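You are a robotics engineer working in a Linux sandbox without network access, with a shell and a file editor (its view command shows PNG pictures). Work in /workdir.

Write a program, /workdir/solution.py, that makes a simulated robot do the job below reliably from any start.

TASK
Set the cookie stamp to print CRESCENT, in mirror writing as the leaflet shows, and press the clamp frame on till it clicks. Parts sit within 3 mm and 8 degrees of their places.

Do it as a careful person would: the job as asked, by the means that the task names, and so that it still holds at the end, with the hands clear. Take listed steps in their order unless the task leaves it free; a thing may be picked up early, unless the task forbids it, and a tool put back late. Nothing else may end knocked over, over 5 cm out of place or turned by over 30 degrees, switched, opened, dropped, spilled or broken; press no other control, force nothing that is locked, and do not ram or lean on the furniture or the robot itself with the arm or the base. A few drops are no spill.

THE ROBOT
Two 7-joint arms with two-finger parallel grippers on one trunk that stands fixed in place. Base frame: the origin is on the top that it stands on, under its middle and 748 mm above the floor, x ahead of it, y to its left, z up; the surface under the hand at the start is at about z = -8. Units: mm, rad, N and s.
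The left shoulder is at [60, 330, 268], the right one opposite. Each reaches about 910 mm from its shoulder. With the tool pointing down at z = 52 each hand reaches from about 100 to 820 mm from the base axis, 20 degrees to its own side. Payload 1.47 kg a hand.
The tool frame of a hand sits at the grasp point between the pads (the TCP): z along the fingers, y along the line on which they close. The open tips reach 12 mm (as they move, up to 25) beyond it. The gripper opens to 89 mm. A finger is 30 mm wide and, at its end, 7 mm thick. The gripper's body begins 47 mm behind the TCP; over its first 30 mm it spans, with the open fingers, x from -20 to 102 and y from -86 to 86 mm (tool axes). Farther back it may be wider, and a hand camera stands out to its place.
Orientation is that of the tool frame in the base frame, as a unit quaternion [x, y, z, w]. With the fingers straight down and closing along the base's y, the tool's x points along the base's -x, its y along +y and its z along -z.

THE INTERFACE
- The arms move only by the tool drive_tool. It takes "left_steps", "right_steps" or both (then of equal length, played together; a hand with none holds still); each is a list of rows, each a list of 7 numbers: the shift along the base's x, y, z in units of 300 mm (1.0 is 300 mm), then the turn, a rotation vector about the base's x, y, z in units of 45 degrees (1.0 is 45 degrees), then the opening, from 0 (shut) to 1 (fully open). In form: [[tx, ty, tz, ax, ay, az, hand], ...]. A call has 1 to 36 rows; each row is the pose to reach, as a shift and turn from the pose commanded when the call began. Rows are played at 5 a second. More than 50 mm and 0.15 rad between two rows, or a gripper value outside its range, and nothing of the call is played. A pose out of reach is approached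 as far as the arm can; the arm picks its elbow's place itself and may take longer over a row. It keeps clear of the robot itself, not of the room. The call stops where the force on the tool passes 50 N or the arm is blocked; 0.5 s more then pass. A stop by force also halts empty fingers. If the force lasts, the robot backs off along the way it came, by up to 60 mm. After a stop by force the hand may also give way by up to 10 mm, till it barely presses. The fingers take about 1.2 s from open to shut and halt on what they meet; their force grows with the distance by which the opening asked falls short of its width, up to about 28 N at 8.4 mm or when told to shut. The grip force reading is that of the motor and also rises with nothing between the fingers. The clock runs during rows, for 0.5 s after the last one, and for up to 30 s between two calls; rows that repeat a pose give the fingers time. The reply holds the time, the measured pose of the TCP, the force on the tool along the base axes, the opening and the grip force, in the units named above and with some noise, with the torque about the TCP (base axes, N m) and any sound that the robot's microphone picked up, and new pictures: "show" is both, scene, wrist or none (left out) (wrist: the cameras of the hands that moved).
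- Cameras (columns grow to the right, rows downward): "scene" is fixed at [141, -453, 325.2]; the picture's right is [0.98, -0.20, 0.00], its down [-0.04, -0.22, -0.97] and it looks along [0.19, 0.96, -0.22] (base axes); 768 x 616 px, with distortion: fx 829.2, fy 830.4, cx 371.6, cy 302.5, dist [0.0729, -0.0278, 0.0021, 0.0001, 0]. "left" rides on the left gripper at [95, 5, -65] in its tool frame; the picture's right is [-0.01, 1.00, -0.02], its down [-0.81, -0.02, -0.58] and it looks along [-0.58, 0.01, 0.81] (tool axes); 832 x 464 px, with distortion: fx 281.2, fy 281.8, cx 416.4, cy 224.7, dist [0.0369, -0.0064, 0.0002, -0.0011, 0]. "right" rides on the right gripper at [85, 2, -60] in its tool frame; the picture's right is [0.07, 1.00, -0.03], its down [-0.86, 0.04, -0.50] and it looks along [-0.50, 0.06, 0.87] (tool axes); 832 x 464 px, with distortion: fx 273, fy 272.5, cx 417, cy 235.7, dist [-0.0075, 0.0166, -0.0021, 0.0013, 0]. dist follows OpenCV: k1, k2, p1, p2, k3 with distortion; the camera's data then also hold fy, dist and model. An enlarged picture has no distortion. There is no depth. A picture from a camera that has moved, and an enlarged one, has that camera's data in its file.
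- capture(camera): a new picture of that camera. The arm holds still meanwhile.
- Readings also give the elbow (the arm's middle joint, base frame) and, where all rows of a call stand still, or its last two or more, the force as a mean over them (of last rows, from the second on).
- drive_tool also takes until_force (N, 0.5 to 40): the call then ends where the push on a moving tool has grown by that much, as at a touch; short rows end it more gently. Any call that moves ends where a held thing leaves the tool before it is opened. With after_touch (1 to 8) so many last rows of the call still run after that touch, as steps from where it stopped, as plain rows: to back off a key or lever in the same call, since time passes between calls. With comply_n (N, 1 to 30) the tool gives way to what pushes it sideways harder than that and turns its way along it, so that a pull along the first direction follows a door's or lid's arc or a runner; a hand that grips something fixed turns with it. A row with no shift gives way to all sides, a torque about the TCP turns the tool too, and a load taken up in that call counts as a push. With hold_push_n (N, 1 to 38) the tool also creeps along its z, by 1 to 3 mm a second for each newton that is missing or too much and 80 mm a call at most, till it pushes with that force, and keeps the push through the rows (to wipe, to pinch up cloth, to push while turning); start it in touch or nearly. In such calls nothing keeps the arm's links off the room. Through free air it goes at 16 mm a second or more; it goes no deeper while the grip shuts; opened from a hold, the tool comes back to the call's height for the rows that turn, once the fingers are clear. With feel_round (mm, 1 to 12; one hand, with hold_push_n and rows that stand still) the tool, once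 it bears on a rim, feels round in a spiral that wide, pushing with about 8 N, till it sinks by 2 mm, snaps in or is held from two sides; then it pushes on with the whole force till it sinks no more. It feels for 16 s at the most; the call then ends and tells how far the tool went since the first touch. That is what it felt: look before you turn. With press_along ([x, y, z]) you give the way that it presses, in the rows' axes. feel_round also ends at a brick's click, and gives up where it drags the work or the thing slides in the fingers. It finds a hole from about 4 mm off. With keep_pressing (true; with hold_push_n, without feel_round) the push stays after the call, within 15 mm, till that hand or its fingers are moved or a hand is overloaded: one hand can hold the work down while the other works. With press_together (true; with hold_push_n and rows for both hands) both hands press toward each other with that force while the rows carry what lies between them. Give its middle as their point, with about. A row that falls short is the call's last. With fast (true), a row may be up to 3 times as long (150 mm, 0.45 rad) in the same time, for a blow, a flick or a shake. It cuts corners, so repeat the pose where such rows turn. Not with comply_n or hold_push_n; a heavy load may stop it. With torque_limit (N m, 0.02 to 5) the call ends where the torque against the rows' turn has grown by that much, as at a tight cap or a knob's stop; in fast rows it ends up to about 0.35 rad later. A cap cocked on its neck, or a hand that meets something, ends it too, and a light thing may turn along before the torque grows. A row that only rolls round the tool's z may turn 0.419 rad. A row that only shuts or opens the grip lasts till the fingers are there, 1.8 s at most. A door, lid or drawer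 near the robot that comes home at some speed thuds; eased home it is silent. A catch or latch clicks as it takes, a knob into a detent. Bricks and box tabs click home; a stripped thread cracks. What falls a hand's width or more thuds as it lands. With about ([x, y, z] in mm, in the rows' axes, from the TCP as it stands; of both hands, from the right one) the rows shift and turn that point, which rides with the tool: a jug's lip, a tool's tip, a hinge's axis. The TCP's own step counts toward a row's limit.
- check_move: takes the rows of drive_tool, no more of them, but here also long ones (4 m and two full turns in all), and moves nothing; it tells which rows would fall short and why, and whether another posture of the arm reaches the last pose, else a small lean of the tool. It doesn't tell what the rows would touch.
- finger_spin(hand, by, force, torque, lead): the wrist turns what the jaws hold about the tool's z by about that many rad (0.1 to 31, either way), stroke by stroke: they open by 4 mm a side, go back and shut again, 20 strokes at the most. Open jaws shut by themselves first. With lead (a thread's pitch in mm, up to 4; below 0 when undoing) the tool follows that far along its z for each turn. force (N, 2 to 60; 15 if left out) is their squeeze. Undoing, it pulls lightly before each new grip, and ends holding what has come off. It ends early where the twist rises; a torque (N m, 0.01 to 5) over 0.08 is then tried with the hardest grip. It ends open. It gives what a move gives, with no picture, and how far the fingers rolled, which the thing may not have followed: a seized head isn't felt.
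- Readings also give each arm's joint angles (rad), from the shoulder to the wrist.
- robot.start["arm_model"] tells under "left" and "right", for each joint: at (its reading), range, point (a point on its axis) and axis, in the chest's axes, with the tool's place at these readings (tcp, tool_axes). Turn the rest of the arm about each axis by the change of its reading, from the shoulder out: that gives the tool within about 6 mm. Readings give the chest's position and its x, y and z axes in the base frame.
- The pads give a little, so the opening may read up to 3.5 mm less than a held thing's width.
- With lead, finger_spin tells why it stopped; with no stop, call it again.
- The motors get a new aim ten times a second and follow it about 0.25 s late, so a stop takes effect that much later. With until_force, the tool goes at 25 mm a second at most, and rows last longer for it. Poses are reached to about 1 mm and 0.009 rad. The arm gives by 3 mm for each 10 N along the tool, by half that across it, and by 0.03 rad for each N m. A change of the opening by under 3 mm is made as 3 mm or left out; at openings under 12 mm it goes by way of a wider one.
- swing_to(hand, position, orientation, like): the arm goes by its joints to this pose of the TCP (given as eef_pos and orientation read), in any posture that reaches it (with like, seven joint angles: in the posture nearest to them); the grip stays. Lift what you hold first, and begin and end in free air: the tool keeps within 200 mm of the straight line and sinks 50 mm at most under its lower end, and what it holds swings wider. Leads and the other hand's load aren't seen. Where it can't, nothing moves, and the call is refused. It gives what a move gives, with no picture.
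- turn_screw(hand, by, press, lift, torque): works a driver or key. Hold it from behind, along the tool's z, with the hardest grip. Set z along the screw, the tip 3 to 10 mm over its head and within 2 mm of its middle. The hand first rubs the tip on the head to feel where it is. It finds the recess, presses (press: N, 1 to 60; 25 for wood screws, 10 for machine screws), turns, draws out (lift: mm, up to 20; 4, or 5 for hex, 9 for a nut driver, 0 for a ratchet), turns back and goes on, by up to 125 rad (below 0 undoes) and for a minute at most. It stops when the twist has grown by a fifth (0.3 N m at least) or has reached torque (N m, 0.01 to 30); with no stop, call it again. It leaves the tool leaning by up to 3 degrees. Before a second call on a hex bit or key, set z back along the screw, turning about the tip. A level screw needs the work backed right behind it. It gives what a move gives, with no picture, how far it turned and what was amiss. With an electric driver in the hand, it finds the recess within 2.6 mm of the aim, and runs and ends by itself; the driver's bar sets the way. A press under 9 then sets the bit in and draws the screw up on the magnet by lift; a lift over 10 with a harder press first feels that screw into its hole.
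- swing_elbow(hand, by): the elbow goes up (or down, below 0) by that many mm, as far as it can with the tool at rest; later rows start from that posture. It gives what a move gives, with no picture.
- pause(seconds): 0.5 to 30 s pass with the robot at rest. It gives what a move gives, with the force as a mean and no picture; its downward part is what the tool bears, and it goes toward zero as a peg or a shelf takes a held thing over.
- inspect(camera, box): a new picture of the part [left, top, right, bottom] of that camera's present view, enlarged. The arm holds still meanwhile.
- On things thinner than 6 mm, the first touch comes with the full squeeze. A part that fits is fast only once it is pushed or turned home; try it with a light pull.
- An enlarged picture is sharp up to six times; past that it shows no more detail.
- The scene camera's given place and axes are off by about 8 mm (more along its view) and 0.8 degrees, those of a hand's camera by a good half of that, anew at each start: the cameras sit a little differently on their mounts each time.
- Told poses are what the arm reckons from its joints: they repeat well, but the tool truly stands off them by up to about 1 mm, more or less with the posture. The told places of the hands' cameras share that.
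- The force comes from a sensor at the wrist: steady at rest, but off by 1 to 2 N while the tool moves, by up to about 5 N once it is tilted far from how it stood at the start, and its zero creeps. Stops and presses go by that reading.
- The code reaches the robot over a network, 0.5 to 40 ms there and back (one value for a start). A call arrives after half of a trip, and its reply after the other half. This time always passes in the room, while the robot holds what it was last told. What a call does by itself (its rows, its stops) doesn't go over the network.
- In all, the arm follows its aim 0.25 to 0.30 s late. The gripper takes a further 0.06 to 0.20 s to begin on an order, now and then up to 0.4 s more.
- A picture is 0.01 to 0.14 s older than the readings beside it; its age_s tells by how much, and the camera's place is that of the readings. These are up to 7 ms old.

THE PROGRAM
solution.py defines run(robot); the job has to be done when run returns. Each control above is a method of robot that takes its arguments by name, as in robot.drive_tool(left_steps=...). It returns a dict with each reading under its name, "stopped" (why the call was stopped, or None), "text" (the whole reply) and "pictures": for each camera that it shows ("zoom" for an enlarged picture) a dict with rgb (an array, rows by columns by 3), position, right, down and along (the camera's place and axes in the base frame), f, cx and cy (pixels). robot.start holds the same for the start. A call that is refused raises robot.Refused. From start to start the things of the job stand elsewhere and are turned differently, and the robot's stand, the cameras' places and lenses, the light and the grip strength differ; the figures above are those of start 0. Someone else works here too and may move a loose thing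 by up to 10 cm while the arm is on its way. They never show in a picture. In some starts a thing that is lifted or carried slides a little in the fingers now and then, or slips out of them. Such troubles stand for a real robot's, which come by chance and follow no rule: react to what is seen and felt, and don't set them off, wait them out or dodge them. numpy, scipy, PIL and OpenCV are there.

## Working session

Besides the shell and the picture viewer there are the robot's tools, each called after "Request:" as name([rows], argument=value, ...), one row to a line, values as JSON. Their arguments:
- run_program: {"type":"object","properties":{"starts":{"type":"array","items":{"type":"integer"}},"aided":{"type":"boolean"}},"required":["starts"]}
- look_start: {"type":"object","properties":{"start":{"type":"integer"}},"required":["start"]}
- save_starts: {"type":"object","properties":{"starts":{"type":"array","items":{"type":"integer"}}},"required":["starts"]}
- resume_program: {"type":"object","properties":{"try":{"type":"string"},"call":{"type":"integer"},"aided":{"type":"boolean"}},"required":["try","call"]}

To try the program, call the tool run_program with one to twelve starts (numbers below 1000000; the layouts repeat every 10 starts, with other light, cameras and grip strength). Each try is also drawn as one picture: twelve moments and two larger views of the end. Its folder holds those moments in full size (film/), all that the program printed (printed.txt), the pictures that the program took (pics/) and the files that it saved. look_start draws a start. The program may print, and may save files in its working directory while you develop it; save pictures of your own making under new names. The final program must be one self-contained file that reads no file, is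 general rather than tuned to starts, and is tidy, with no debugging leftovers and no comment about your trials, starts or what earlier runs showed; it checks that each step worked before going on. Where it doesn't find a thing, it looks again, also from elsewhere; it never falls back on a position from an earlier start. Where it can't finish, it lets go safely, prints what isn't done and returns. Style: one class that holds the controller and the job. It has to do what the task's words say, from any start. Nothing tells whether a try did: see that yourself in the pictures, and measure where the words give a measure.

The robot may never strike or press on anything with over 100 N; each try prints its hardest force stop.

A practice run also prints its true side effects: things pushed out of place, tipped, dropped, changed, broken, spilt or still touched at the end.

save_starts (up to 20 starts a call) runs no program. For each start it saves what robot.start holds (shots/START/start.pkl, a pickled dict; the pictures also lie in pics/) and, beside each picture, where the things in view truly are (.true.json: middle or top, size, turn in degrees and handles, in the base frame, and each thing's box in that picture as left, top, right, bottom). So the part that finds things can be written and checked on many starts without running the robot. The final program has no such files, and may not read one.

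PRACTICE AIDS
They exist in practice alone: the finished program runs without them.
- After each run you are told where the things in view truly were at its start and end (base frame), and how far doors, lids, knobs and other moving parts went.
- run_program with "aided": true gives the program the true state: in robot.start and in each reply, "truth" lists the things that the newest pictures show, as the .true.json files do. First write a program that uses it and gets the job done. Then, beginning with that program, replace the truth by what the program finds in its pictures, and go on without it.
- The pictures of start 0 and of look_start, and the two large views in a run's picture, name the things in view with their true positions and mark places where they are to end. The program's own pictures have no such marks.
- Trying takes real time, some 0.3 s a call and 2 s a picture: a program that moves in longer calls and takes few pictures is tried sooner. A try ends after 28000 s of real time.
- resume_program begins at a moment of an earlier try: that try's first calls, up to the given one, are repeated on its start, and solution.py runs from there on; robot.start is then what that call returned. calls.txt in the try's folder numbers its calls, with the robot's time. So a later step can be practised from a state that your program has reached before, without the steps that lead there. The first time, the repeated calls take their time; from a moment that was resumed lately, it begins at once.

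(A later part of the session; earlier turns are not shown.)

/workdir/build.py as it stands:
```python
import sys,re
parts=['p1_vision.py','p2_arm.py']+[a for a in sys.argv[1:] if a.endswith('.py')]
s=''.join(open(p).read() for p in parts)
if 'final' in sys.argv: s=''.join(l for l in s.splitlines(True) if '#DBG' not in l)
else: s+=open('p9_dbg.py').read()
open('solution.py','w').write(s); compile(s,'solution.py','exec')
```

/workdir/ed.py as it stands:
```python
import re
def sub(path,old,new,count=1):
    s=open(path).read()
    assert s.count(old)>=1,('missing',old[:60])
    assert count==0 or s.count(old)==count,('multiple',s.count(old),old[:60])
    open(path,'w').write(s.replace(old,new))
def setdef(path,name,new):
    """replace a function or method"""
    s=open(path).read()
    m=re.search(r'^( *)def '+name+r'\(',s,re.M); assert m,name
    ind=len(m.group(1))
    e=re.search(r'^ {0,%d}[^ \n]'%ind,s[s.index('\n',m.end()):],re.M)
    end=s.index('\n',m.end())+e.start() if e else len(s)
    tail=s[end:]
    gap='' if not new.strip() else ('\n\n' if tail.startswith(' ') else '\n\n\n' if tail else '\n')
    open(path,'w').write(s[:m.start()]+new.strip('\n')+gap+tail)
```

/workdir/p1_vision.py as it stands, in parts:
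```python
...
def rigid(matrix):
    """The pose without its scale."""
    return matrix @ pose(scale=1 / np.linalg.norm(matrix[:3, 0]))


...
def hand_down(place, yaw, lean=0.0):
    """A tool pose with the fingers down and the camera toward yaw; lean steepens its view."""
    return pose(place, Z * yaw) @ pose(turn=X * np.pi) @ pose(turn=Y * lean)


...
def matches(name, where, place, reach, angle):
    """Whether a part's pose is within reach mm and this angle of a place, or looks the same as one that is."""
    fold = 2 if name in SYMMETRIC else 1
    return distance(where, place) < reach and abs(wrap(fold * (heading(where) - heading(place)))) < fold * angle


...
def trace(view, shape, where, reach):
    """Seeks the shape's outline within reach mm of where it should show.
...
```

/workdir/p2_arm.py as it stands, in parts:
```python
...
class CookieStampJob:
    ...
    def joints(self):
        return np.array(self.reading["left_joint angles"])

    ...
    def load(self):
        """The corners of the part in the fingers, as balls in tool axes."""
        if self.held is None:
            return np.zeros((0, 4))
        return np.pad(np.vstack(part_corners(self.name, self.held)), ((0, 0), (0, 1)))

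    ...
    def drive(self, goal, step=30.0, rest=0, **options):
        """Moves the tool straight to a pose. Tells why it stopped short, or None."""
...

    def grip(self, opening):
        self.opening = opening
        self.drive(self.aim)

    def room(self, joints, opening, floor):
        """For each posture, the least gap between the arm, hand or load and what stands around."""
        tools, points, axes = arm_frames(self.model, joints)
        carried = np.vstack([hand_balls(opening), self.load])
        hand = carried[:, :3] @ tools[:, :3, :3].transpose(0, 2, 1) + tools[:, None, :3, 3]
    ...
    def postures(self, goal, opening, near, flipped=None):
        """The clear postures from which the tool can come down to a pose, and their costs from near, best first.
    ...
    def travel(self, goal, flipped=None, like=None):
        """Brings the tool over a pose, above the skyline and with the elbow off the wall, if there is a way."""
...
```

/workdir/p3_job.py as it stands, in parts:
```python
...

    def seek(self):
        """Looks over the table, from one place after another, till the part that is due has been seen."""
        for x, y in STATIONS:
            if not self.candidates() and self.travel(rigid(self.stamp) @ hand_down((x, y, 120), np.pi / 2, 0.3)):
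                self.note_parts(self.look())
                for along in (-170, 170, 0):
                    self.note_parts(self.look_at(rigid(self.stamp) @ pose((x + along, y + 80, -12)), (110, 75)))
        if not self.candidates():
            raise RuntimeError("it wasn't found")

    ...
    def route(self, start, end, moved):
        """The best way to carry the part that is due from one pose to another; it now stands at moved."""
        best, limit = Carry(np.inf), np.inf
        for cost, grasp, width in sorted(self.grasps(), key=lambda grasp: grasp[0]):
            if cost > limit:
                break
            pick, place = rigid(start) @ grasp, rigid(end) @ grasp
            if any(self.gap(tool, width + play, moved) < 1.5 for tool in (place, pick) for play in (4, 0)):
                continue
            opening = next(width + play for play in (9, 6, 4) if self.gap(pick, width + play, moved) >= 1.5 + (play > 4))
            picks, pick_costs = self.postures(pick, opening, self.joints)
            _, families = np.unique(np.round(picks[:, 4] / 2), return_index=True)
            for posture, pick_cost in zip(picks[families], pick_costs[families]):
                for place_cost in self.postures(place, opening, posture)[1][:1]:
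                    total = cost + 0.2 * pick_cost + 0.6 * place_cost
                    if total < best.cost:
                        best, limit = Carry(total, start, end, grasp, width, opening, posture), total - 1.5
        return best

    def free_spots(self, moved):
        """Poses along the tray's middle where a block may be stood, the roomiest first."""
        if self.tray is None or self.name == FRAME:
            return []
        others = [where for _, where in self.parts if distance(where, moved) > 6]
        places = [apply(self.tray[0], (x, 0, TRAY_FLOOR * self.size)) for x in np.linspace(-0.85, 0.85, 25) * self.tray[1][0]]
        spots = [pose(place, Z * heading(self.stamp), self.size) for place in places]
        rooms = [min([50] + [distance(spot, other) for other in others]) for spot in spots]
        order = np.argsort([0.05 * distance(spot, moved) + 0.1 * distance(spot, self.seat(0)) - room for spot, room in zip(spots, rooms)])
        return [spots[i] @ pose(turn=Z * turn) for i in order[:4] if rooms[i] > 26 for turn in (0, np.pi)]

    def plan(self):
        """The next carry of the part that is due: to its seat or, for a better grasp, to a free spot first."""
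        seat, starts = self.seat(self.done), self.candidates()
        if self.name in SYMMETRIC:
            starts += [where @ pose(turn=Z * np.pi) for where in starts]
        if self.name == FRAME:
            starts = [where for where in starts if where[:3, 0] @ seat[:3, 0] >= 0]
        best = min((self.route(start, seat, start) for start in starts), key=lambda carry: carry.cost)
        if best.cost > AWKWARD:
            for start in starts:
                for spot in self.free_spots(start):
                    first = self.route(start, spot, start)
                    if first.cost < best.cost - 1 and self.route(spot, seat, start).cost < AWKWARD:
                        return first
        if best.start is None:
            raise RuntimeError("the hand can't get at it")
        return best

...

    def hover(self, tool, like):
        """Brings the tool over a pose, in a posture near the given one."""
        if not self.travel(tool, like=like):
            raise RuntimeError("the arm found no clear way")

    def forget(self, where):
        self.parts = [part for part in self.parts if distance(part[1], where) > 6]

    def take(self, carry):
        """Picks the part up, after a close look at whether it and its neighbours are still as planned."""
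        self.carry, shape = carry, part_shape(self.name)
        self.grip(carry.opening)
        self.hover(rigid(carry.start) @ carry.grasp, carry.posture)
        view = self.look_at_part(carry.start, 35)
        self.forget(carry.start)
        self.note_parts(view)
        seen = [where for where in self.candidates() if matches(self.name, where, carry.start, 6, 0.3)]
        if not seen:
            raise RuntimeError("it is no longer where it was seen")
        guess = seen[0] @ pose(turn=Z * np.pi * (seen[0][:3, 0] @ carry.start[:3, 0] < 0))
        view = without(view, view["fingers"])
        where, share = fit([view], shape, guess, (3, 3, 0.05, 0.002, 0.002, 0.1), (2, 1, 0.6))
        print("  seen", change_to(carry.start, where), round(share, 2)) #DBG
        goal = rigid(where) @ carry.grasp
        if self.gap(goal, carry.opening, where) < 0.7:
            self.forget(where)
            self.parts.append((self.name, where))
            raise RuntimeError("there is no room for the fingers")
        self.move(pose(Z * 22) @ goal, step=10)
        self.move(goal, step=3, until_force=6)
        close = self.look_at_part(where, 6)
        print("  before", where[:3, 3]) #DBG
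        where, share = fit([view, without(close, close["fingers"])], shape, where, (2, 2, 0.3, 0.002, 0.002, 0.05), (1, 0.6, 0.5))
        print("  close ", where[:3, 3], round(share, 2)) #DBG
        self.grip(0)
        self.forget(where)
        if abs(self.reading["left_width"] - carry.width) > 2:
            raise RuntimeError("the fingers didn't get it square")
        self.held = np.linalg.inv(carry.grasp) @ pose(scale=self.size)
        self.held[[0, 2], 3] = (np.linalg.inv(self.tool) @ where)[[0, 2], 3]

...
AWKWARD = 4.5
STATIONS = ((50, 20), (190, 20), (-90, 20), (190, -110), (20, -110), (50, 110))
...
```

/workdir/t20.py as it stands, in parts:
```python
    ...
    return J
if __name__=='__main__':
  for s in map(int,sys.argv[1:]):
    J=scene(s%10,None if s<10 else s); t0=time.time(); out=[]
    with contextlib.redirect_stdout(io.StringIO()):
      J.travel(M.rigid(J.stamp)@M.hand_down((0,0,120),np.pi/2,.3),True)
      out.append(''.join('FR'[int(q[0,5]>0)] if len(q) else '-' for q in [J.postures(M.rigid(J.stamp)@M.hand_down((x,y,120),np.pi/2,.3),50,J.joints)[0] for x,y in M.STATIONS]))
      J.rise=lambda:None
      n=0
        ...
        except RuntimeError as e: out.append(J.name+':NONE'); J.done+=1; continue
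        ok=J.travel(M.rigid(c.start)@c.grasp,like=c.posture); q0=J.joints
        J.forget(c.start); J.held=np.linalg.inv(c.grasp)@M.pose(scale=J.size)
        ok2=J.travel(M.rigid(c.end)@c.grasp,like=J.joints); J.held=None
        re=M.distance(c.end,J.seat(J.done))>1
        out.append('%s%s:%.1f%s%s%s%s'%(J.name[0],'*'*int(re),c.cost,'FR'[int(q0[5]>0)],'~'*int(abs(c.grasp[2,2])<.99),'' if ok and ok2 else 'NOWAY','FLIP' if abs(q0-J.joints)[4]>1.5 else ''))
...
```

```bash
cd /workdir && export OMP_NUM_THREADS=1 OPENBLAS_NUM_THREADS=1; sed -e 's/with contextlib.redirect_stdout(io.StringIO()):/if True:/' -e "s/      J.rise=lambda:None/      J.rise=lambda:None; J.note=lambda *a:None/" -e "s/        re=M.distance/        if not(ok and ok2): print(J.name,ok,ok2,c.posture,q0,J.joints,c.grasp[:3,3],J.room(c.posture,c.opening,-99),J.room(c.posture,24,-99),c.opening)\n        re=M.distance/" t20.py > t21.py; python3 t21.py 4 14 7 | grep -v swing; python3 -c "
import pickle;print(pickle.load(open('shots/0/start.pkl','rb'))['arm_model']['left']['range'])"
```

```text
  no way to [ 0.02 -0.4  -0.94  2.71 -0.49  0.74 -1.09] True
  no way to [ 0.01 -0.4  -0.93  2.71 -0.48  0.74 -1.1 ] True
  no way to [-0.   -0.39 -0.91  2.71 -0.47  0.73 -1.11] True
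  no way to [ 0.05 -0.42 -0.97  2.71 -0.51  0.75 -1.08] True
  no way to [-0.08 -0.36 -0.83  2.72 -0.41  0.72 -1.15] True
  no way to [-0.18 -0.33 -0.73  2.72 -0.34  0.7  -1.21] True
  no way to [-0.27 -0.31 -0.64  2.72 -0.29  0.69 -1.25] True
T False True [ 0.03 -0.41 -0.94  2.71 -0.49  0.74 -1.09] [ 1.17  0.37 -2.1   2.66 -2.66 -0.74 -2.72] [ 1.06  0.34 -2.04  2.63 -2.68 -0.73 -2.75] [-7.48 -0.   34.67] [39.41] [39.41] 22.23
4 FFFF-F C:1.6F R*:1.2F R:1.0F E:1.8F S:1.4F C:4.2RFLIP E:2.1F N:1.1F T:4.2FNOWAY f:2.1F 8 s
  no way to [ 0.14 -0.45 -1.06  2.69 -0.58  0.77 -0.58] True
  no way to [ 0.13 -0.45 -1.05  2.69 -0.57  0.77 -0.59] True
  no way to [ 0.11 -0.44 -1.03  2.69 -0.56  0.76 -0.6 ] True
  no way to [ 0.07 -0.41 -0.99  2.7  -0.52  0.75 -0.63] True
  no way to [ 0.04 -0.39 -0.95  2.7  -0.48  0.74 -0.66] True
  no way to [-0.14 -0.33 -0.77  2.71 -0.35  0.7  -0.75] True
  no way to [ 0.19 -0.5  -1.11  2.69 -0.64  0.8  -0.54] True
S False True [ 0.13 -0.45 -1.06  2.69 -0.58  0.77 -0.59] [ 1.5   0.5  -2.19  2.76 -2.55 -0.78  0.56] [ 1.43  0.46 -2.19  2.74 -2.59 -0.77 -2.61] [-7.48 -0.   34.67] [30.57] [30.41] 19.23
  no way to [ 0.23 -0.54 -1.06  2.72 -0.66  0.82  0.06] True
  no way to [ 0.24 -0.54 -1.07  2.72 -0.66  0.82  0.07] True
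  no way to [ 0.21 -0.52 -1.04  2.73 -0.64  0.8   0.05] True
  no way to [ 0.19 -0.51 -1.02  2.73 -0.62  0.8   0.03] True
  no way to [ 0.26 -0.56 -1.09  2.72 -0.69  0.83  0.08] True
  no way to [ 0.28 -0.57 -1.11  2.72 -0.71  0.84  0.1 ] True
  no way to [ 0.3  -0.6  -1.13  2.72 -0.73  0.86  0.12] True
C False True [ 0.23 -0.54 -1.06  2.72 -0.66  0.82  0.06] [ 1.43  0.46 -2.19  2.74 -2.59 -0.77 -2.61] [ 1.38  0.41 -2.19  2.71 -2.64 -0.74 -2.61] [-7.48 -0.   34.67] [23.96] [23.96] 22.23
14 FFFF-F C:1.6F R:2.8F E:2.2F S:4.2FNOWAY C:4.1FNOWAY E*:1.2F E:0.7F N:1.2F T:2.2F f:1.8F 9 s
N False True [-0.51 -0.48  0.32  2.86  0.21  0.75 -0.94] [-0.7  -0.45  0.82  2.73 -2.67 -0.78 -2.02] [-1.42 -0.33  1.43  2.46 -2.67 -0.78 -2.09] [-5.99 -0.   36.2 ] [6.85] [5.25] 19.21
7 FFF--F C:1.3F R:3.3F E:3.2F S:1.8F C*:3.3R C:2.1F E*:3.1R E:2.2F N*:3.8FNOWAY N:1.1F T*:1.3R T:4.1F f:3.4F 17 s
[[-3.05433, 3.05433], [-2.02458, 2.05949], [-3.05433, 3.05433], [-0.05236, 3.15905], [-3.05433, 3.05433], [-1.65806, 3.10669], [-3.05433, 3.05433]]
```

```bash
cd /workdir && python3 - <<'E'
from ed import *
P='p2_arm.py'
setdef(P,'grip','''
    def grip(self, opening):
        """Sets the opening; a change too small for the gripper is made by way of a wider one."""
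        if 0.3 < abs(opening - self.opening) < 3.3:
            self.grip(opening + 8)
        self.opening = opening
        self.drive(self.aim)
''')
P='p3_job.py'
setdef(P,'hover','''
    def hover(self, tool, like):
        """Brings the tool over a pose, in a posture near the given one, by a detour if need be."""
        for x, y in STATIONS:
            if self.travel(tool, like=like):
                return
            self.travel(self.station(x, y), flipped=self.joints[5] < 0)
        raise RuntimeError("the arm found no clear way")
''')
sub(P,'''    def seek(self):''','''    def station(self, x, y):
        """A tool pose from which the camera looks down on the table, 80 mm beyond this place beside the stamp."""
        return rigid(self.stamp) @ hand_down((x, y, 120), np.pi / 2, 0.3)

    def seek(self):''')
sub(P,'self.travel(rigid(self.stamp) @ hand_down((x, y, 120), np.pi / 2, 0.3))','self.travel(self.station(x, y))')
sub(P,'''            picks, pick_costs = self.postures(pick, opening, self.joints)
''','''            picks, pick_costs = self.postures(pick, opening + 4, self.joints)
''')
sub(P,'''                for place_cost in self.postures(place, opening, posture)[1][:1]:
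                    total = cost + 0.2 * pick_cost + 0.6 * place_cost
''','''                places, place_costs = self.postures(place, opening + 4, posture)
                if len(places):
                    flips = abs(places[0, 4] - posture[4]) > 1.5
                    total = cost + 0.2 * pick_cost + 0.6 * place_costs[0] + 3 * flips
''')
sub('t20.py',"ok=J.travel(M.rigid(c.start)@c.grasp,like=c.posture); q0=J.joints","J.reading['left_width']=c.opening; ok=hov(J,M.rigid(c.start)@c.grasp,c.posture); q0=J.joints")
sub('t20.py',"ok2=J.travel(M.rigid(c.end)@c.grasp,like=J.joints)","ok2=hov(J,M.rigid(c.end)@c.grasp,J.joints)")
sub('t20.py',"if __name__","def hov(J,t,l):\n    try: J.hover(t,l); return True\n    except RuntimeError: return False\nif __name__")
E
python3 build.py p3_job.py; export OMP_NUM_THREADS=1 OPENBLAS_NUM_THREADS=1; python3 t20.py 0 1 2 3 4 10 11 12 13 14 24 34 20 30 > /tmp/a & python3 t20.py 5 6 7 8 9 15 16 17 18 19 27 29 28 > /tmp/b; wait; cat /tmp/a /tmp/b
```

```text
0 FRFF-F C:1.6F R:1.2F E:1.8F S:1.1F C:4.1F E*:0.7F E:1.0F N*:2.4R N:1.7F T*:2.8R T:2.4F f:1.7F 12 s
1 FFFF-F C:2.1F R*:3.0F R:1.3F E:2.1F S:2.2F C:2.4F E:2.8F N:1.4F T:2.4F f:1.1F 8 s
2 FFFF-F C:2.3F R:2.3F E*:2.0R E:2.7F S:1.5F C:2.0F E*:1.9R E:2.2F N:1.6F T:3.4F f:1.8F 11 s
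3 FFFF-F C:2.0F R*:2.0R R:2.7F E:1.7F S:1.6F C:2.1F E*:1.4R E:2.5F N:2.2F T:3.0F f:1.4F 10 s
4 FFFF-F C:1.6F R*:1.0F R:1.0F E:1.8F S:1.3F C*:2.4R C:3.1F E:1.7F N:1.0F T*:2.6R T:1.9F f:1.8F 16 s
10 FRFF-F C:1.5F R*:3.3R R*:1.3R R:2.3F E*:2.0F E:1.7F S:2.5F C:2.5F E*:2.2R E:2.0F N:1.3F T:2.9F f:1.4F 20 s
11 FFFF-F C:2.4F R*:1.6R R:2.3F E:2.8F S:3.0F C:3.3FFLIP E:3.3F N:1.7F T:2.8F f:1.6F 7 s
12 FFFF-F C:1.9F R:1.7F E:1.5F S*:2.1R S:2.3F C:1.7F E:1.5F N:2.2F T:2.7F f:2.5FFLIP 9 s
13 FFFF-F C:2.5F R:5.9RFLIP E:2.5F S*:2.0R S:2.6F C:3.1F E:1.7F N:1.4F T:2.7F f:1.7F 23 s
14 FFFF-F C:1.5F R:2.7F E:2.1F S*:2.5R S:2.4F C*:2.9R C:2.6F E*:0.9F E:1.0F N:1.1F T:2.5F f:1.9F 16 s
24 FFFF-F C:1.6F R:2.7F E:2.3F S*:2.3R S:2.4F C*:1.2F C:2.2F E:2.6F N:1.0F T*:2.9R T:1.9F f:1.8F 12 s
34 FFFF-F C:1.4F R*:2.0R R*:0.8R R:4.3F~ E:1.8F S:2.2F C:1.8F E:1.2F N:1.2F T*:3.0R T:1.9F f:1.7F 15 s
20 FRFF-F C:1.6F R:1.4F E:1.9F S:1.1F C*:2.1R C:1.8F E:1.7F N*:2.2R N:1.6F T:2.6F f:1.8F 14 s
30 FRFF-F C:1.5F R*:2.6R R:1.9F E:1.2F S:1.7F C*:1.7F C:1.0F E:4.4F N*:1.8R N:1.7F T:2.8F f:1.6F 14 s
5 FFFF-F C:2.0F R:2.0F E:1.8F S:1.6F C*:2.2R C:2.3F E*:1.7R E:2.2F N:1.4F T:3.4F f:3.3F 15 s
6 FFFF-F C:1.5F R:1.3F E:1.2F S:3.3F C:1.9F E*:2.7R E:2.1F N:1.1F T*:2.2R T:2.6F f:1.8F 10 s
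7 FFF--F C:1.3F R:3.3F E:3.2F S:1.8F C*:3.3R C:2.1F E*:3.1R E:2.1F N*:4.6R N:2.2F T*:1.3R T:4.1F f:3.4F 19 s
8 FRFF-F C:1.8F R:2.9F E:1.4F S*:1.5R S:2.4F C*:3.6R~ C:2.3F E:2.0F N:1.9F T:1.7F f:0.9F 9 s
9 FFF--F C:4.2F R:4.2F E:2.8F S:2.2F C:3.3F E*:2.3R E:2.5F N:2.3F T*:2.4R T:2.2F f:3.1F 23 s
15 FFFF-F C:2.0F R*:2.2R R:2.3F E:2.6F S:3.7F~ C:2.8F E:2.0F N:1.6F T:2.4F f:1.4F 9 s
16 FFFF-F C:1.4F R:1.6F E:1.1F S:1.6F C*:3.8R~ C:1.9F E:2.3F N*:2.8R N:2.1F T:1.9F f:1.8F 20 s
17 FFF--F C:3.3F~ R:2.1F E:1.3F S:1.2F C*:4.0R C:2.2F E:2.9F N*:3.2R N:2.1F T*:1.9R T:4.2F f:3.4F 19 s
18 FRFF-F C:1.7F R:1.6F E:1.9F S*:3.5R~ S:2.1F C*:1.2F C:1.2F E*:2.0R E:2.4F N:1.6F T*:1.2R T:2.8F f:1.1F 12 s
19 FFF--F C:4.1F R:3.4F E:3.3F S:3.1F~ C*:2.7R C:3.2F E:2.3F N:2.1F T*:1.3F T:1.2F f:3.1F 23 s
27 FFF--F C:3.1F R*:1.1F R:1.4F E:1.3F S:1.5F C*:4.0R C:2.1F E*:3.5R E:2.2F N:3.0F T*:2.6F~ T:1.8F f:3.3F 16 s
29 FFF--F C:4.2F R:4.3F E*:2.4R E:4.5F S:2.8F C:3.2F E*:3.0R E:2.4F N:2.6F T:2.6F f:3.1F 31 s
28 FRFF-F C:2.0F R:1.5F E:2.0F S:1.7F C*:3.3R~ C:2.4F E*:1.6R E:2.3F N:1.1F T:3.0F f:1.1F 8 s
```

```bash
cd /workdir && python3 - <<'E'
from ed import *
P='p3_job.py'
sub(P,'''        if best.cost > AWKWARD:
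            for start in starts:
                for spot in self.free_spots(start):
                    first = self.route(start, spot, start)
                    if first.cost < best.cost - 1 and self.route(spot, seat, start).cost < AWKWARD:
                        return first
''','''        for start in starts:
            for spot in self.free_spots(start):
                if best.cost > AWKWARD and (first := self.route(start, spot, start)).cost < best.cost:
                    cost = max(first.cost, self.route(spot, seat, start).cost + 1.2)
                    best = first._replace(cost=cost) if cost < best.cost else best
''')
sub(P,'np.linspace(-0.85, 0.85, 25)','np.linspace(-0.85, 0.85, 19)')
sub(P,'order[:4]','order[:5]')
E
python3 build.py p3_job.py; python3 --version; export OMP_NUM_THREADS=1 OPENBLAS_NUM_THREADS=1; python3 t20.py 10 13 34 > /tmp/a & python3 t20.py 7 29 > /tmp/b; wait; cat /tmp/a /tmp/b
cat > tr.sh <<'E'
#!/bin/bash
# usage: tr.sh RUN [pattern]
for d in runs/$1*; do echo "== $d"; grep -E "${2:-^PART|SETBACK|SLIDE|PRESS|END|Error|refused|RESULT}" $d/trace.txt | cut -c1-${3:-150}; done
E
chmod +x tr.sh
```

```text
Python 3.13.15
10 FRFF-F C:1.5F R*:2.4R R:2.1F E*:2.4F E:1.0F S:1.4F C:2.0F E*:2.8R E:2.2F N:1.1F T:2.9F f:1.2F 16 s
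13 FFFF-F C:2.5F R:5.9RFLIP E:2.4F S*:3.4R S:2.4F C:3.1F E:1.5F N:1.2F T:2.4F f:1.6F 19 s
34 FFFF-F C:1.4F R*:3.0R R:2.0F E:1.1F S:1.3F C:2.8F E:1.9F N:2.6F T*:3.1R T:1.6F f:1.7F 15 s
7 FFF--F C:1.3F R:3.3F E:3.2F S:1.8F C*:3.0R C:2.1F E*:3.1R E:2.2F N*:4.6R N:2.7F T*:3.9R T:4.0F f:3.3F 72 s
29 FFF--F C:4.2F R:4.3F E*:3.9R E:3.4F S:2.8F C:3.2F E*:4.4R E:2.4F N:2.4F T:2.5F f:3.1F 34 s
```

Request:
run_program(starts=[1,5,7,8], aided=true)

```text
start 1: the program ran to its end; ended at 425 s after 340 calls; force stops 0; side effects: none; picture: runs/012_start1/film.png
truly, at the start (base frame, mm): letter c block middle [437.0, 236.0, 7.0], turned 21.0 degrees; letter r block middle [433.0, 137.0, 7.0], turned 136.0 degrees; letter e block middle [438.0, 432.0, 7.0], turned -177.0 degrees; letter s block middle [426.0, 399.0, 7.0], turned -156.0 degrees; letter c block middle [407.0, 72.0, 7.0], turned 177.0 degrees; letter e block middle [417.0, 371.0, 7.0], turned 70.0 degrees; letter n block middle [436.0, 305.0, 7.0], turned -66.0 degrees; letter t block middle [415.0, 112.0, 7.0], turned 30.0 degrees; clamp frame middle [224.0, 122.0, -3.0], turned -68.0 degrees; letter l block middle [424.0, 191.0, 7.0], turned 90.0 degrees; star die middle [346.0, 5.0, 6.0], turned -105.0 degrees; letter tray middle [425.0, 254.0, -4.0], turned -90.0 degrees; letter a block middle [425.0, 274.0, 7.0], turned -87.0 degrees; leaflet middle [600.0, 365.0, 119.0], turned -96.0 degrees; stamp block middle [294.0, 351.0, 14.0], turned -90.0 degrees; crescent die middle [334.0, -159.0, 6.0], turned -60.0 degrees
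truly, at the end (base frame, mm): letter c block middle [294.0, 295.0, 37.0], turned -90.0 degrees; letter r block middle [295.0, 311.0, 37.0], turned -90.0 degrees; letter e block middle [295.0, 376.0, 37.0], turned -90.0 degrees; letter s block middle [295.0, 343.0, 37.0], turned 89.0 degrees; letter c block middle [295.0, 359.0, 37.0], turned -90.0 degrees; letter e block middle [295.0, 327.0, 37.0], turned -90.0 degrees; letter n block middle [295.0, 392.0, 37.0], turned -91.0 degrees; letter t block middle [295.0, 408.0, 37.0], turned -91.0 degrees; clamp frame middle [295.0, 351.0, 37.0], turned -90.0 degrees; stamp block middle [295.0, 351.0, 14.0], turned -90.0 degrees; letter a block middle [425.0, 274.0, 7.0], turned -87.0 degrees; letter tray middle [425.0, 254.0, -4.0], turned -90.0 degrees; leaflet middle [585.0, -216.0, 119.0], turned -83.0 degrees; letter l block middle [424.0, 191.0, 7.0], turned 90.0 degrees; ribbon die middle [375.0, -236.0, 6.0], turned -123.0 degrees; crescent die middle [334.0, -159.0, 6.0], turned -60.0 degrees
RESULT 9 setbacks 1 t 425.4

start 5: the program ran to its end; ended at 457 s after 362 calls; force stops 0; side effects: none; picture: runs/012_start5/film.png
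truly, at the start (base frame, mm): letter c block middle [362.0, 535.0, 7.0], turned -60.0 degrees; letter r block middle [386.0, 102.0, 7.0], turned -61.0 degrees; letter e block middle [380.0, 141.0, 7.0], turned -72.0 degrees; letter s block middle [375.0, 381.0, 7.0], turned 150.0 degrees; letter c block middle [382.0, 290.0, 7.0], turned 41.0 degrees; letter e block middle [365.0, 487.0, 7.0], turned 176.0 degrees; letter n block middle [374.0, 184.0, 7.0], turned 113.0 degrees; letter t block middle [372.0, 434.0, 7.0], turned -157.0 degrees; clamp frame middle [234.0, 114.0, -3.0], turned -70.0 degrees; leaflet middle [558.0, 389.0, 122.0], turned -89.0 degrees; stamp block middle [247.0, 359.0, 15.0], turned -86.0 degrees; letter a block middle [377.0, 326.0, 7.0], turned -83.0 degrees; leaflet middle [587.0, -167.0, 122.0], turned -80.0 degrees; letter tray middle [379.0, 302.0, -5.0], turned -86.0 degrees; star die middle [316.0, -2.0, 4.0], turned -71.0 degrees; crescent die middle [337.0, -104.0, 4.0], turned -96.0 degrees
truly, at the end (base frame, mm): letter c block middle [247.0, 366.0, 40.0], turned -86.0 degrees; letter r block middle [251.0, 314.0, 40.0], turned -86.0 degrees; letter e block middle [249.0, 332.0, 40.0], turned -85.0 degrees; letter s block middle [248.0, 350.0, 40.0], turned 94.0 degrees; letter c block middle [252.0, 297.0, 40.0], turned -86.0 degrees; letter e block middle [245.0, 384.0, 40.0], turned -86.0 degrees; letter n block middle [244.0, 401.0, 40.0], turned -86.0 degrees; letter t block middle [243.0, 419.0, 40.0], turned -86.0 degrees; clamp frame middle [247.0, 358.0, 40.0], turned -86.0 degrees; stamp block middle [247.0, 358.0, 15.0], turned -86.0 degrees; letter a block middle [377.0, 326.0, 7.0], turned -83.0 degrees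; letter tray middle [379.0, 302.0, -5.0], turned -86.0 degrees; letter l block middle [383.0, 231.0, 7.0], turned 94.0 degrees; leaflet middle [558.0, 389.0, 122.0], turned -89.0 degrees; leaflet middle [587.0, -167.0, 122.0], turned -80.0 degrees; press barrel middle [359.0, -323.0, 41.0], turned -124.0 degrees
RESULT 9 setbacks 0 t 457.4

start 7: the program ran to its end; ended at 572 s after 418 calls; force stops 0; side effects: none; picture: runs/012_start7/film.png
truly, at the start (base frame, mm): letter c block middle [309.0, 273.0, 10.0], turned 39.0 degrees; letter r block middle [259.0, 33.0, 10.0], turned 72.0 degrees; letter e block middle [266.0, -17.0, 10.0], turned -11.0 degrees; letter s block middle [296.0, 177.0, 10.0], turned 134.0 degrees; letter c block middle [338.0, 343.0, 10.0], turned 147.0 degrees; letter e block middle [319.0, 312.0, 10.0], turned -14.0 degrees; letter n block middle [330.0, 395.0, 10.0], turned 148.0 degrees; letter t block middle [284.0, 96.0, 10.0], turned -154.0 degrees; clamp frame middle [148.0, 44.0, -1.0], turned -74.0 degrees; leaflet middle [502.0, 161.0, 123.0], turned -114.0 degrees; stamp block middle [222.0, 231.0, 18.0], turned -100.0 degrees; letter a block middle [300.0, 212.0, 10.0], turned -98.0 degrees; letter tray middle [296.0, 191.0, -3.0], turned -101.0 degrees; letter l block middle [284.0, 128.0, 10.0], turned 79.0 degrees; star die middle [210.0, -147.0, 7.0], turned -121.0 degrees
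truly, at the end (base frame, mm): letter c block middle [212.0, 167.0, 44.0], turned -99.0 degrees; letter r block middle [215.0, 185.0, 44.0], turned -100.0 degrees; letter e block middle [218.0, 204.0, 44.0], turned -100.0 degrees; letter s block middle [221.0, 222.0, 44.0], turned -100.0 degrees; letter c block middle [224.0, 240.0, 44.0], turned -100.0 degrees; letter e block middle [227.0, 258.0, 44.0], turned -100.0 degrees; letter n block middle [230.0, 276.0, 44.0], turned 80.0 degrees; letter t block middle [234.0, 294.0, 44.0], turned -100.0 degrees; clamp frame middle [222.0, 231.0, 45.0], turned -100.0 degrees; stamp block middle [222.0, 231.0, 18.0], turned -100.0 degrees; letter a block middle [300.0, 212.0, 10.0], turned -98.0 degrees; letter tray middle [296.0, 191.0, -3.0], turned -101.0 degrees; letter l block middle [284.0, 128.0, 10.0], turned 79.0 degrees; leaflet middle [404.0, -382.0, 123.0], turned -115.0 degrees; leaflet middle [502.0, 161.0, 123.0], turned -114.0 degrees; hand wheel middle [108.0, -107.0, 3.0], turned -100.0 degrees
RESULT 9 setbacks 2 t 571.7

start 8: the program ran to its end; ended at 428 s after 319 calls; force stops 0; side effects: none; picture: runs/012_start8/film.png
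truly, at the start (base frame, mm): letter c block middle [371.0, 535.0, 8.0], turned 45.0 degrees; letter r block middle [391.0, 428.0, 8.0], turned 11.0 degrees; letter e block middle [378.0, 194.0, 8.0], turned 168.0 degrees; letter s block middle [372.0, 460.0, 8.0], turned 166.0 degrees; letter c block middle [382.0, 360.0, 8.0], turned -114.0 degrees; letter e block middle [372.0, 145.0, 8.0], turned -77.0 degrees; letter n block middle [366.0, 84.0, 8.0], turned 103.0 degrees; letter t block middle [379.0, 289.0, 8.0], turned -82.0 degrees; clamp frame middle [251.0, 127.0, -3.0], turned -122.0 degrees; letter a block middle [381.0, 329.0, 8.0], turned -88.0 degrees; leaflet middle [549.0, 255.0, 132.0], turned -93.0 degrees; letter tray middle [381.0, 304.0, -4.0], turned -91.0 degrees; stamp block middle [278.0, 339.0, 14.0], turned -90.0 degrees; star die middle [352.0, -62.0, 5.0], turned -134.0 degrees; letter l block middle [380.0, 231.0, 8.0], turned 89.0 degrees; crescent die middle [338.0, -144.0, 5.0], turned -101.0 degrees
truly, at the end (base frame, mm): letter c block middle [279.0, 348.0, 38.0], turned -90.0 degrees; letter r block middle [279.0, 299.0, 38.0], turned -90.0 degrees; letter e block middle [279.0, 364.0, 38.0], turned -90.0 degrees; letter s block middle [279.0, 331.0, 38.0], turned -89.0 degrees; letter c block middle [279.0, 283.0, 38.0], turned -90.0 degrees; letter e block middle [279.0, 315.0, 38.0], turned -90.0 degrees; letter n block middle [279.0, 381.0, 38.0], turned -90.0 degrees; letter t block middle [278.0, 397.0, 38.0], turned -90.0 degrees; clamp frame middle [278.0, 340.0, 38.0], turned -90.0 degrees; stamp block middle [278.0, 340.0, 14.0], turned -90.0 degrees; letter a block middle [381.0, 329.0, 8.0], turned -88.0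 degrees; letter tray middle [381.0, 304.0, -4.0], turned -91.0 degrees; letter l block middle [380.0, 231.0, 8.0], turned 89.0 degrees; leaflet middle [549.0, 255.0, 132.0], turned -93.0 degrees; leaflet middle [551.0, -282.0, 132.0], turned -99.0 degrees; ribbon die middle [373.0, -265.0, 5.0], turned -61.0 degrees
RESULT 9 setbacks 0 t 427.8
```

```bash
cd /workdir && ./tr.sh 012 "SETBACK|SLIDE|PRESS|END|Error|refused|RESULT|no way|^tray"; ./tr.sh 012 "^PART|LOWER|FEEL|slide|check|close|before" 100 | head -120
```

```text
== runs/012_start1
tray (array([424.76, 252.96,  -8.5 ]), array([217.22,  27.66]))
SETBACK frame it is no longer where it was seen
  PRESS True [ 0.77  0.02 -3.75 -2.82  2.46 -1.99]
  END True [ 0.35  0.11 -0.72 -5.5  -1.05 -5.63] 0.64
RESULT 9 setbacks 1 t 425.4
== runs/012_start5
tray (array([378.55, 301.66,  -9.26]), array([245.39,  27.9 ]))
  no way to [ 0.14 -0.25 -0.63  2.66 -0.23  0.7  -0.39] True
  refused [-0.65 -0.67  0.66  2.68 -2.63 -0.87 -0.35] [268. 269. 163.] it found no way there; nothing moved
  no way to [ 0.24 -0.72  0.84  2.68 -2.8  -0.86 -2.29] False
  PRESS True [ 0.69 -0.19 -4.52 -4.33  7.42 -2.83]
  END True [  0.36  -0.64  -1.24 -11.3    5.43  -1.06] 0.69
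RESULT 9 setbacks 0 t 457.4
== runs/012_start7
  refused [-0.26 -0.9   0.55  2.85 -2.57 -0.87  2.82] [215. 225. 154.] it found no way there; nothing moved
  no way to [-0.26 -0.9   0.55  2.85 -2.57 -0.87  2.82] False
  refused [-0.24 -0.89  0.54  2.85 -2.6  -0.86  2.85] [215. 225. 154.] it found no way there; nothing moved
  no way to [-0.24 -0.89  0.54  2.85 -2.6  -0.86  2.85] False
  refused [-0.22 -0.88  0.54  2.84 -2.61 -0.85  2.87] [215. 225. 154.] it found no way there; nothing moved
  no way to [-0.22 -0.88  0.54  2.84 -2.61 -0.85  2.87] False
  refused [-0.4  -0.98  0.6   2.87 -2.47 -0.94  2.66] [215. 225. 154.] it found no way there; nothing moved
  no way to [-0.4  -0.98  0.6   2.87 -2.47 -0.94  2.66] False
  refused [-0.42 -1.    0.6   2.87 -2.46 -0.95  2.64] [215. 225. 154.] it found no way there; nothing moved
  no way to [-0.42 -1.    0.6   2.87 -2.46 -0.95  2.64] False
tray (array([295.58, 191.  ,  -6.47]), array([223.12,  27.51]))
SETBACK S there is no room for the fingers
SETBACK frame it is no longer where it was seen
  PRESS True [ 0.05 -0.39 -5.38  0.89  7.98 -0.05]
  END True [ 1.02 -0.07 -0.31  0.48  4.84  3.15] 0.93
RESULT 9 setbacks 2 t 571.7
== runs/012_start8
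tray (array([381.51, 305.53,  -8.67]), array([253.27,  28.05]))
  no way to [ 0.14 -0.31 -0.76  2.74 -0.57  0.49 -2.4 ] True
  PRESS True [ 0.16 -0.18 -3.43 -3.63  6.74  0.15]
  END True [  0.25  -0.16  -0.97 -12.16  -2.98   1.92] 0.74
RESULT 9 setbacks 0 t 427.8
== runs/012_start1
PART C [438.46 234.91  -4.7 ] to [294.34 294.57  25.35] cost 2.0 grasp [-0.   -0.   34.77] 3.14 22.4
  before [437.66 235.74  -4.68]
  close  [437.09 235.44  -3.51] 0.95
  slide -0.4 0.94 0.8
  LOWER [ 0.12  0.22  0.02  3.09  2.82 -1.52]
  check [('C', array([ 0.1 , -0.23,  0.01]))]
PART R [433.76 135.32  -4.7 ] to [424.64 232.45  -4.7 ] cost 2.8 grasp [ 0.    7.38 34.75] -1.57 21.
  before [433.04 136.31  -4.69]
  close  [433.55 136.69  -3.51] 0.86
  slide -1.2 0.98 0.31
  LOWER [ 0.17 -0.2   0.82  0.01  2.    2.18]
PART R [424.64 232.45  -4.7 ] to [294.44 310.8   25.35] cost 2.1 grasp [-7.38 -0.   34.77] 3.14 22.4
  before [425.65 232.04  -4.69]
  close  [425.56 232.76  -3.54] 0.87
  slide -1.2 0.54 0.0
  LOWER [ 0.09  0.47  4.9   2.89 -0.01 -1.7 ]
  FEEL [-0.25  1.02 -0.2   1.48  1.42  1.13]
  check [('R', array([ 0.69, -0.31,  0.01]))]
PART E [418.92 371.39  -4.7 ] to [294.54 327.03  25.35] cost 2.3 grasp [-7.38 -0.   34.77] 3.14 22.4
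  before [417.99 370.78  -4.68]
  close  [417.77 370.23  -3.61] 0.67
  slide -0.8 0.39 0.24
  LOWER [ 0.19 -0.14  5.52  1.43 -1.42  5.13]
  FEEL [-0.21  1.16  0.14 -2.81  0.01 -0.53]
  check [('E', array([-0.02,  0.42,  0.01]))]
PART S [426.72 399.53  -4.7 ] to [294.64 343.26  25.35] cost 1.8 grasp [-7.38 -0.   34.77] 3.14 22.4
  before [426.7  399.53  -4.68]
  close  [426.06 399.27  -3.47] 0.91
  slide 0.2 0.38 0.36
  LOWER [ 0.48 -0.38  6.19 -4.21  4.27  2.82]
  FEEL [-0.05  0.27  0.7  -1.39  4.26  2.82]
  check [('S', array([ 0.31,  0.15, -3.13]))]
PART C [407.93  70.83  -4.7 ] to [294.74 359.49  25.35] cost 2.5 grasp [-7.38  0.   34.77] 0.0 22.4 
  before [408.26  72.    -4.7 ]
  close  [407.67  71.96  -3.54] 0.9
  slide -0.0 1.0 1.0
  LOWER [-0.1   0.11  5.41 -0.01 -2.82  3.89]
  FEEL [-0.73 -0.41  0.27  5.7   8.45 19.46]
  check [('C', array([-0.18, -0.84,  0.01]))]
PART E [440.09 433.34  -4.7 ] to [294.84 375.72  25.35] cost 2.6 grasp [-7.38 -0.   34.77] 3.14 22.4
  before [438.74 432.47  -4.7 ]
  close  [438.52 432.4   -4.06] 0.85
  slide -0.8 0.58 0.34
  LOWER [ 0.25 -0.01 -0.33  2.79 -0.   -1.39]
  check [('E', array([0.69, 0.17, 0.  ]))]
PART N [437.1  306.23  -4.7 ] to [294.94 391.95  25.35] cost 2.3 grasp [-7.38  0.   34.77] 0.0 22.4 
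  before [436.57 305.21  -4.68]
  close  [436.86 304.51  -3.23] 0.91
  slide -0.6 0.97 0.86
  LOWER [ 0.34 -0.3   6.03 -0.07  0.   -2.51]
  FEEL [-0.18 -0.9   0.63 -0.06  2.83 -2.51]
  check [('N', array([ 0.4 ,  0.12, -3.14]))]
PART T [415.61 112.24  -4.7 ] to [295.04 408.18  25.35] cost 2.1 grasp [-7.38 -0.   34.77] 3.14 22.4
  before [414.92 112.08  -4.68]
  close  [414.1  111.65  -3.1 ] 0.9
  slide -0.0 0.93 0.93
  LOWER [ 0.21  0.15  0.57 -1.47  1.42  1.68]
  FEEL [ -1.63   0.64   0.96   2.69 -22.64  -1.15]
  check [('T', array([-1.61,  0.19,  0.01]))]
PART frame [223.53 129.48  -8.1 ] to [294.69 351.38  31.38] cost 1.1 grasp [ 0.    0.   26.25] 3.14 
PART frame [224.56 122.15  -8.93] to [294.69 351.38  31.38] cost 1.0 grasp [ 0.    0.   26.25] 3.14 
  before [224.43 122.29  -8.82]
  close  [224.44 122.27  -8.52] 0.84
  slide -0.6 0.9 0.89
  LOWER [ 0.53 -0.21  1.56  1.42  1.04 -3.41]
== runs/012_start5
PART C [382.2  290.79  -5.16] to [251.61 297.25  27.24] cost 1.8 grasp [-6.6  -0.   35.58] 3.14 23.4
  before [382.01 290.24  -5.15]
  close  [381.98 290.3   -5.19] 0.89
  slide -0.2 0.98 0.96
  LOWER [-0.01  0.08  4.67 -0.07  5.69 -3.38]
  FEEL [ -1.6    1.15  -0.17  -6.21 -18.6   -7.57]
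  check [('C', array([-1.23,  1.08,  0.01]))]
PART R [386.91 101.95  -5.16] to [250.29 314.7   27.24] cost 2.0 grasp [-6.6  -0.   35.58] 3.14 23.4
  before [386.45 102.02  -5.15]
  close  [386.5  101.84  -5.31] 0.84
  slide -0.2 0.97 0.97
  LOWER [ 0.48  0.19 -0.16 -4.24  1.27  2.2 ]
  check [('R', array([0.66, 0.2 , 0.01]))]
PART E [379.84 140.7   -5.16] to [248.97 332.15  27.24] cost 1.8 grasp [-6.6  -0.   35.58] 3.14 23.4
  before [379.53 141.24  -5.15]
  close  [379.81 140.56  -5.42] 0.85
  slide -0.8 0.97 0.81
  LOWER [-0.03  0.34 -0.95  0.15 -2.81  1.44]
  check [('E', array([0.42, 0.66, 0.01]))]
PART S [374.8  380.42  -5.16] to [247.66 349.6   27.24] cost 1.6 grasp [-6.6  -0.   35.58] 3.14 23.4
  before [374.81 380.66  -5.14]
  close  [374.74 380.58  -5.15] 0.87
  slide 0.2 0.75 0.7
  LOWER [ 0.08  0.32 -0.51 -0.12  2.83  0.89]
  check [('S', array([ 0.41,  0.44, -3.13]))]
PART C [361.58 533.96  -5.16] to [373.96 371.04  -5.16] cost 2.8 grasp [ 6.6   0.   35.58] 0.0 23.4 
  before [362.   534.41  -5.15]
  close  [361.86 534.58  -5.6 ] 0.86
  slide -0.4 1.0 1.0
  LOWER [ 0.12  0.12 -0.64 -2.83 -0.11 -0.35]
PART C [373.96 371.04  -5.16] to [246.34 367.05  27.24] cost 2.2 grasp [-6.6  -0.   35.58] 3.14 23.4
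  before [373.83 371.26  -5.15]
  close  [373.86 371.24  -5.28] 0.93
  slide -0.2 0.58 0.56
  LOWER [-0.04  0.02  4.79 -4.32  1.25 -3.69]
  FEEL [ 0.56 -1.83 -0.45  6.87  4.53 -5.05]
  check [('C', array([ 1.12, -1.34,  0.01]))]
PART E [365.49 486.19  -5.16] to [373.96 371.04  -5.16] cost 2.7 grasp [-0.   -0.   35.58] 3.14 23.4
  before [366.33 486.52  -5.15]
  close  [366.43 486.47  -4.9 ] 0.83
  slide -0.4 0.94 0.91
  LOWER [-0.16  0.26  0.15 -4.29  1.25 -1.81]
PART E [373.96 371.04  -5.16] to [245.02 384.5   27.24] cost 2.2 grasp [-6.6  -0.   35.58] 3.14 23.4
  before [374.12 370.42  -5.15]
  close  [374.21 370.33  -5.34] 0.94
  slide -0.6 0.94 0.8
  LOWER [-0.18 -0.29 -0.38  2.78  0.12 -3.57]
  check [('E', array([ 0.32, -0.19,  0.01]))]
PART N [374.39 183.78  -5.16] to [243.7  401.95  27.24] cost 2.0 grasp [-6.6  -0.   35.58] 3.14 23.4
  before [374.66 183.55  -5.15]
  close  [374.43 183.68  -5.57] 0.84
  slide -0.4 0.86 0.74
  LOWER [-0.16 -0.21 -0.73 -0.11  2.83 -0.47]
```

View /workdir/runs/012_start7/film.png

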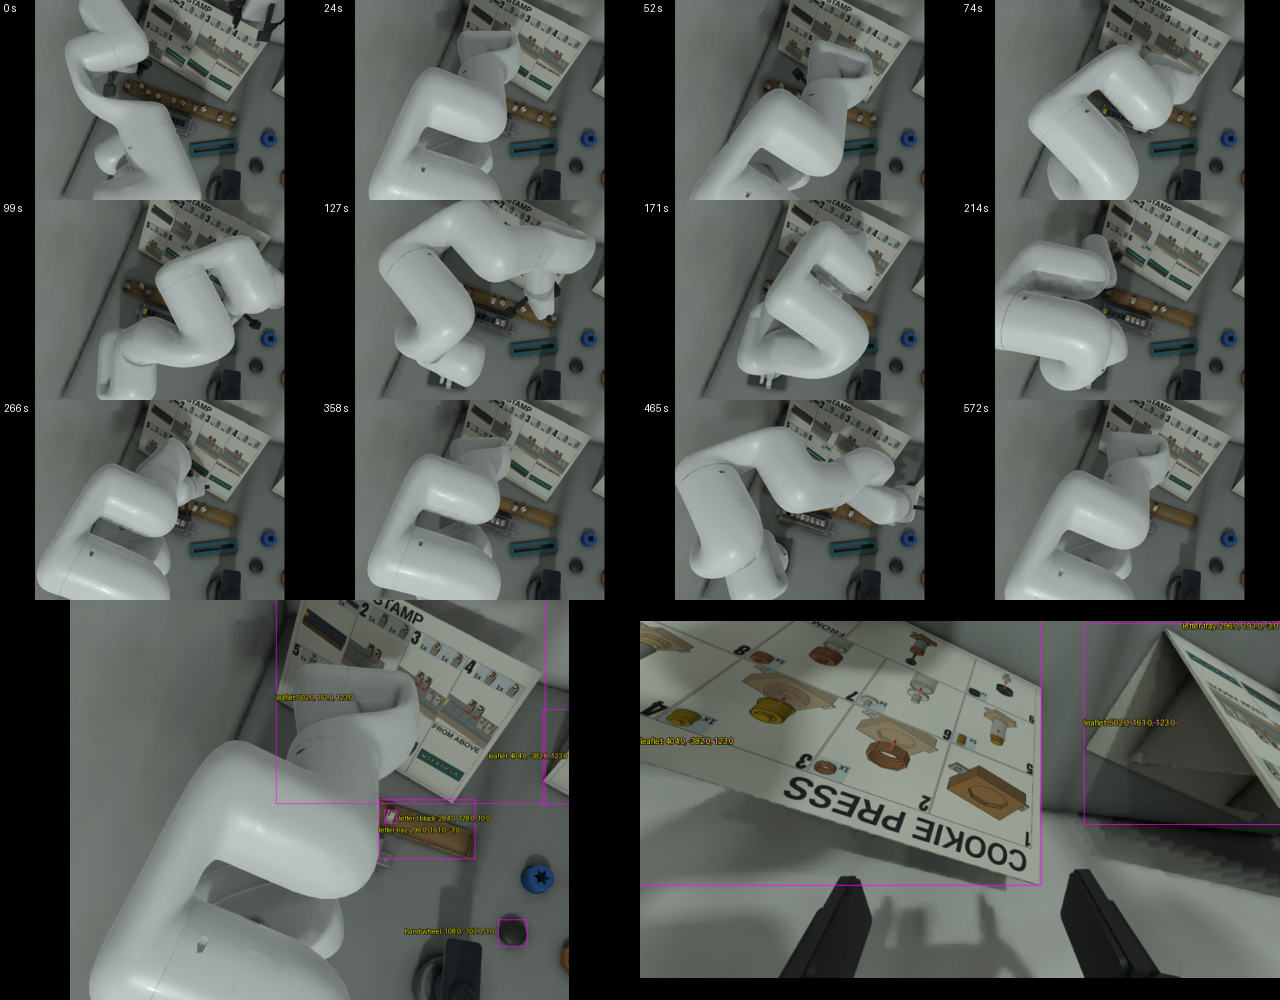

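```bash
cd /workdir && python3 - <<'E'
from ed import *
P='p3_job.py'
sub(P,'matches(self.name, where, carry.start, 6, 0.3)','matches(self.name, where, carry.start, 12, 0.3)')
sub(P,'(2, 2, 0.3, 0.002, 0.002, 0.05)','(2, 2, 0.5, 0.002, 0.002, 0.05)')
E
python3 build.py p3_job.py
```

```text
(no output)
```

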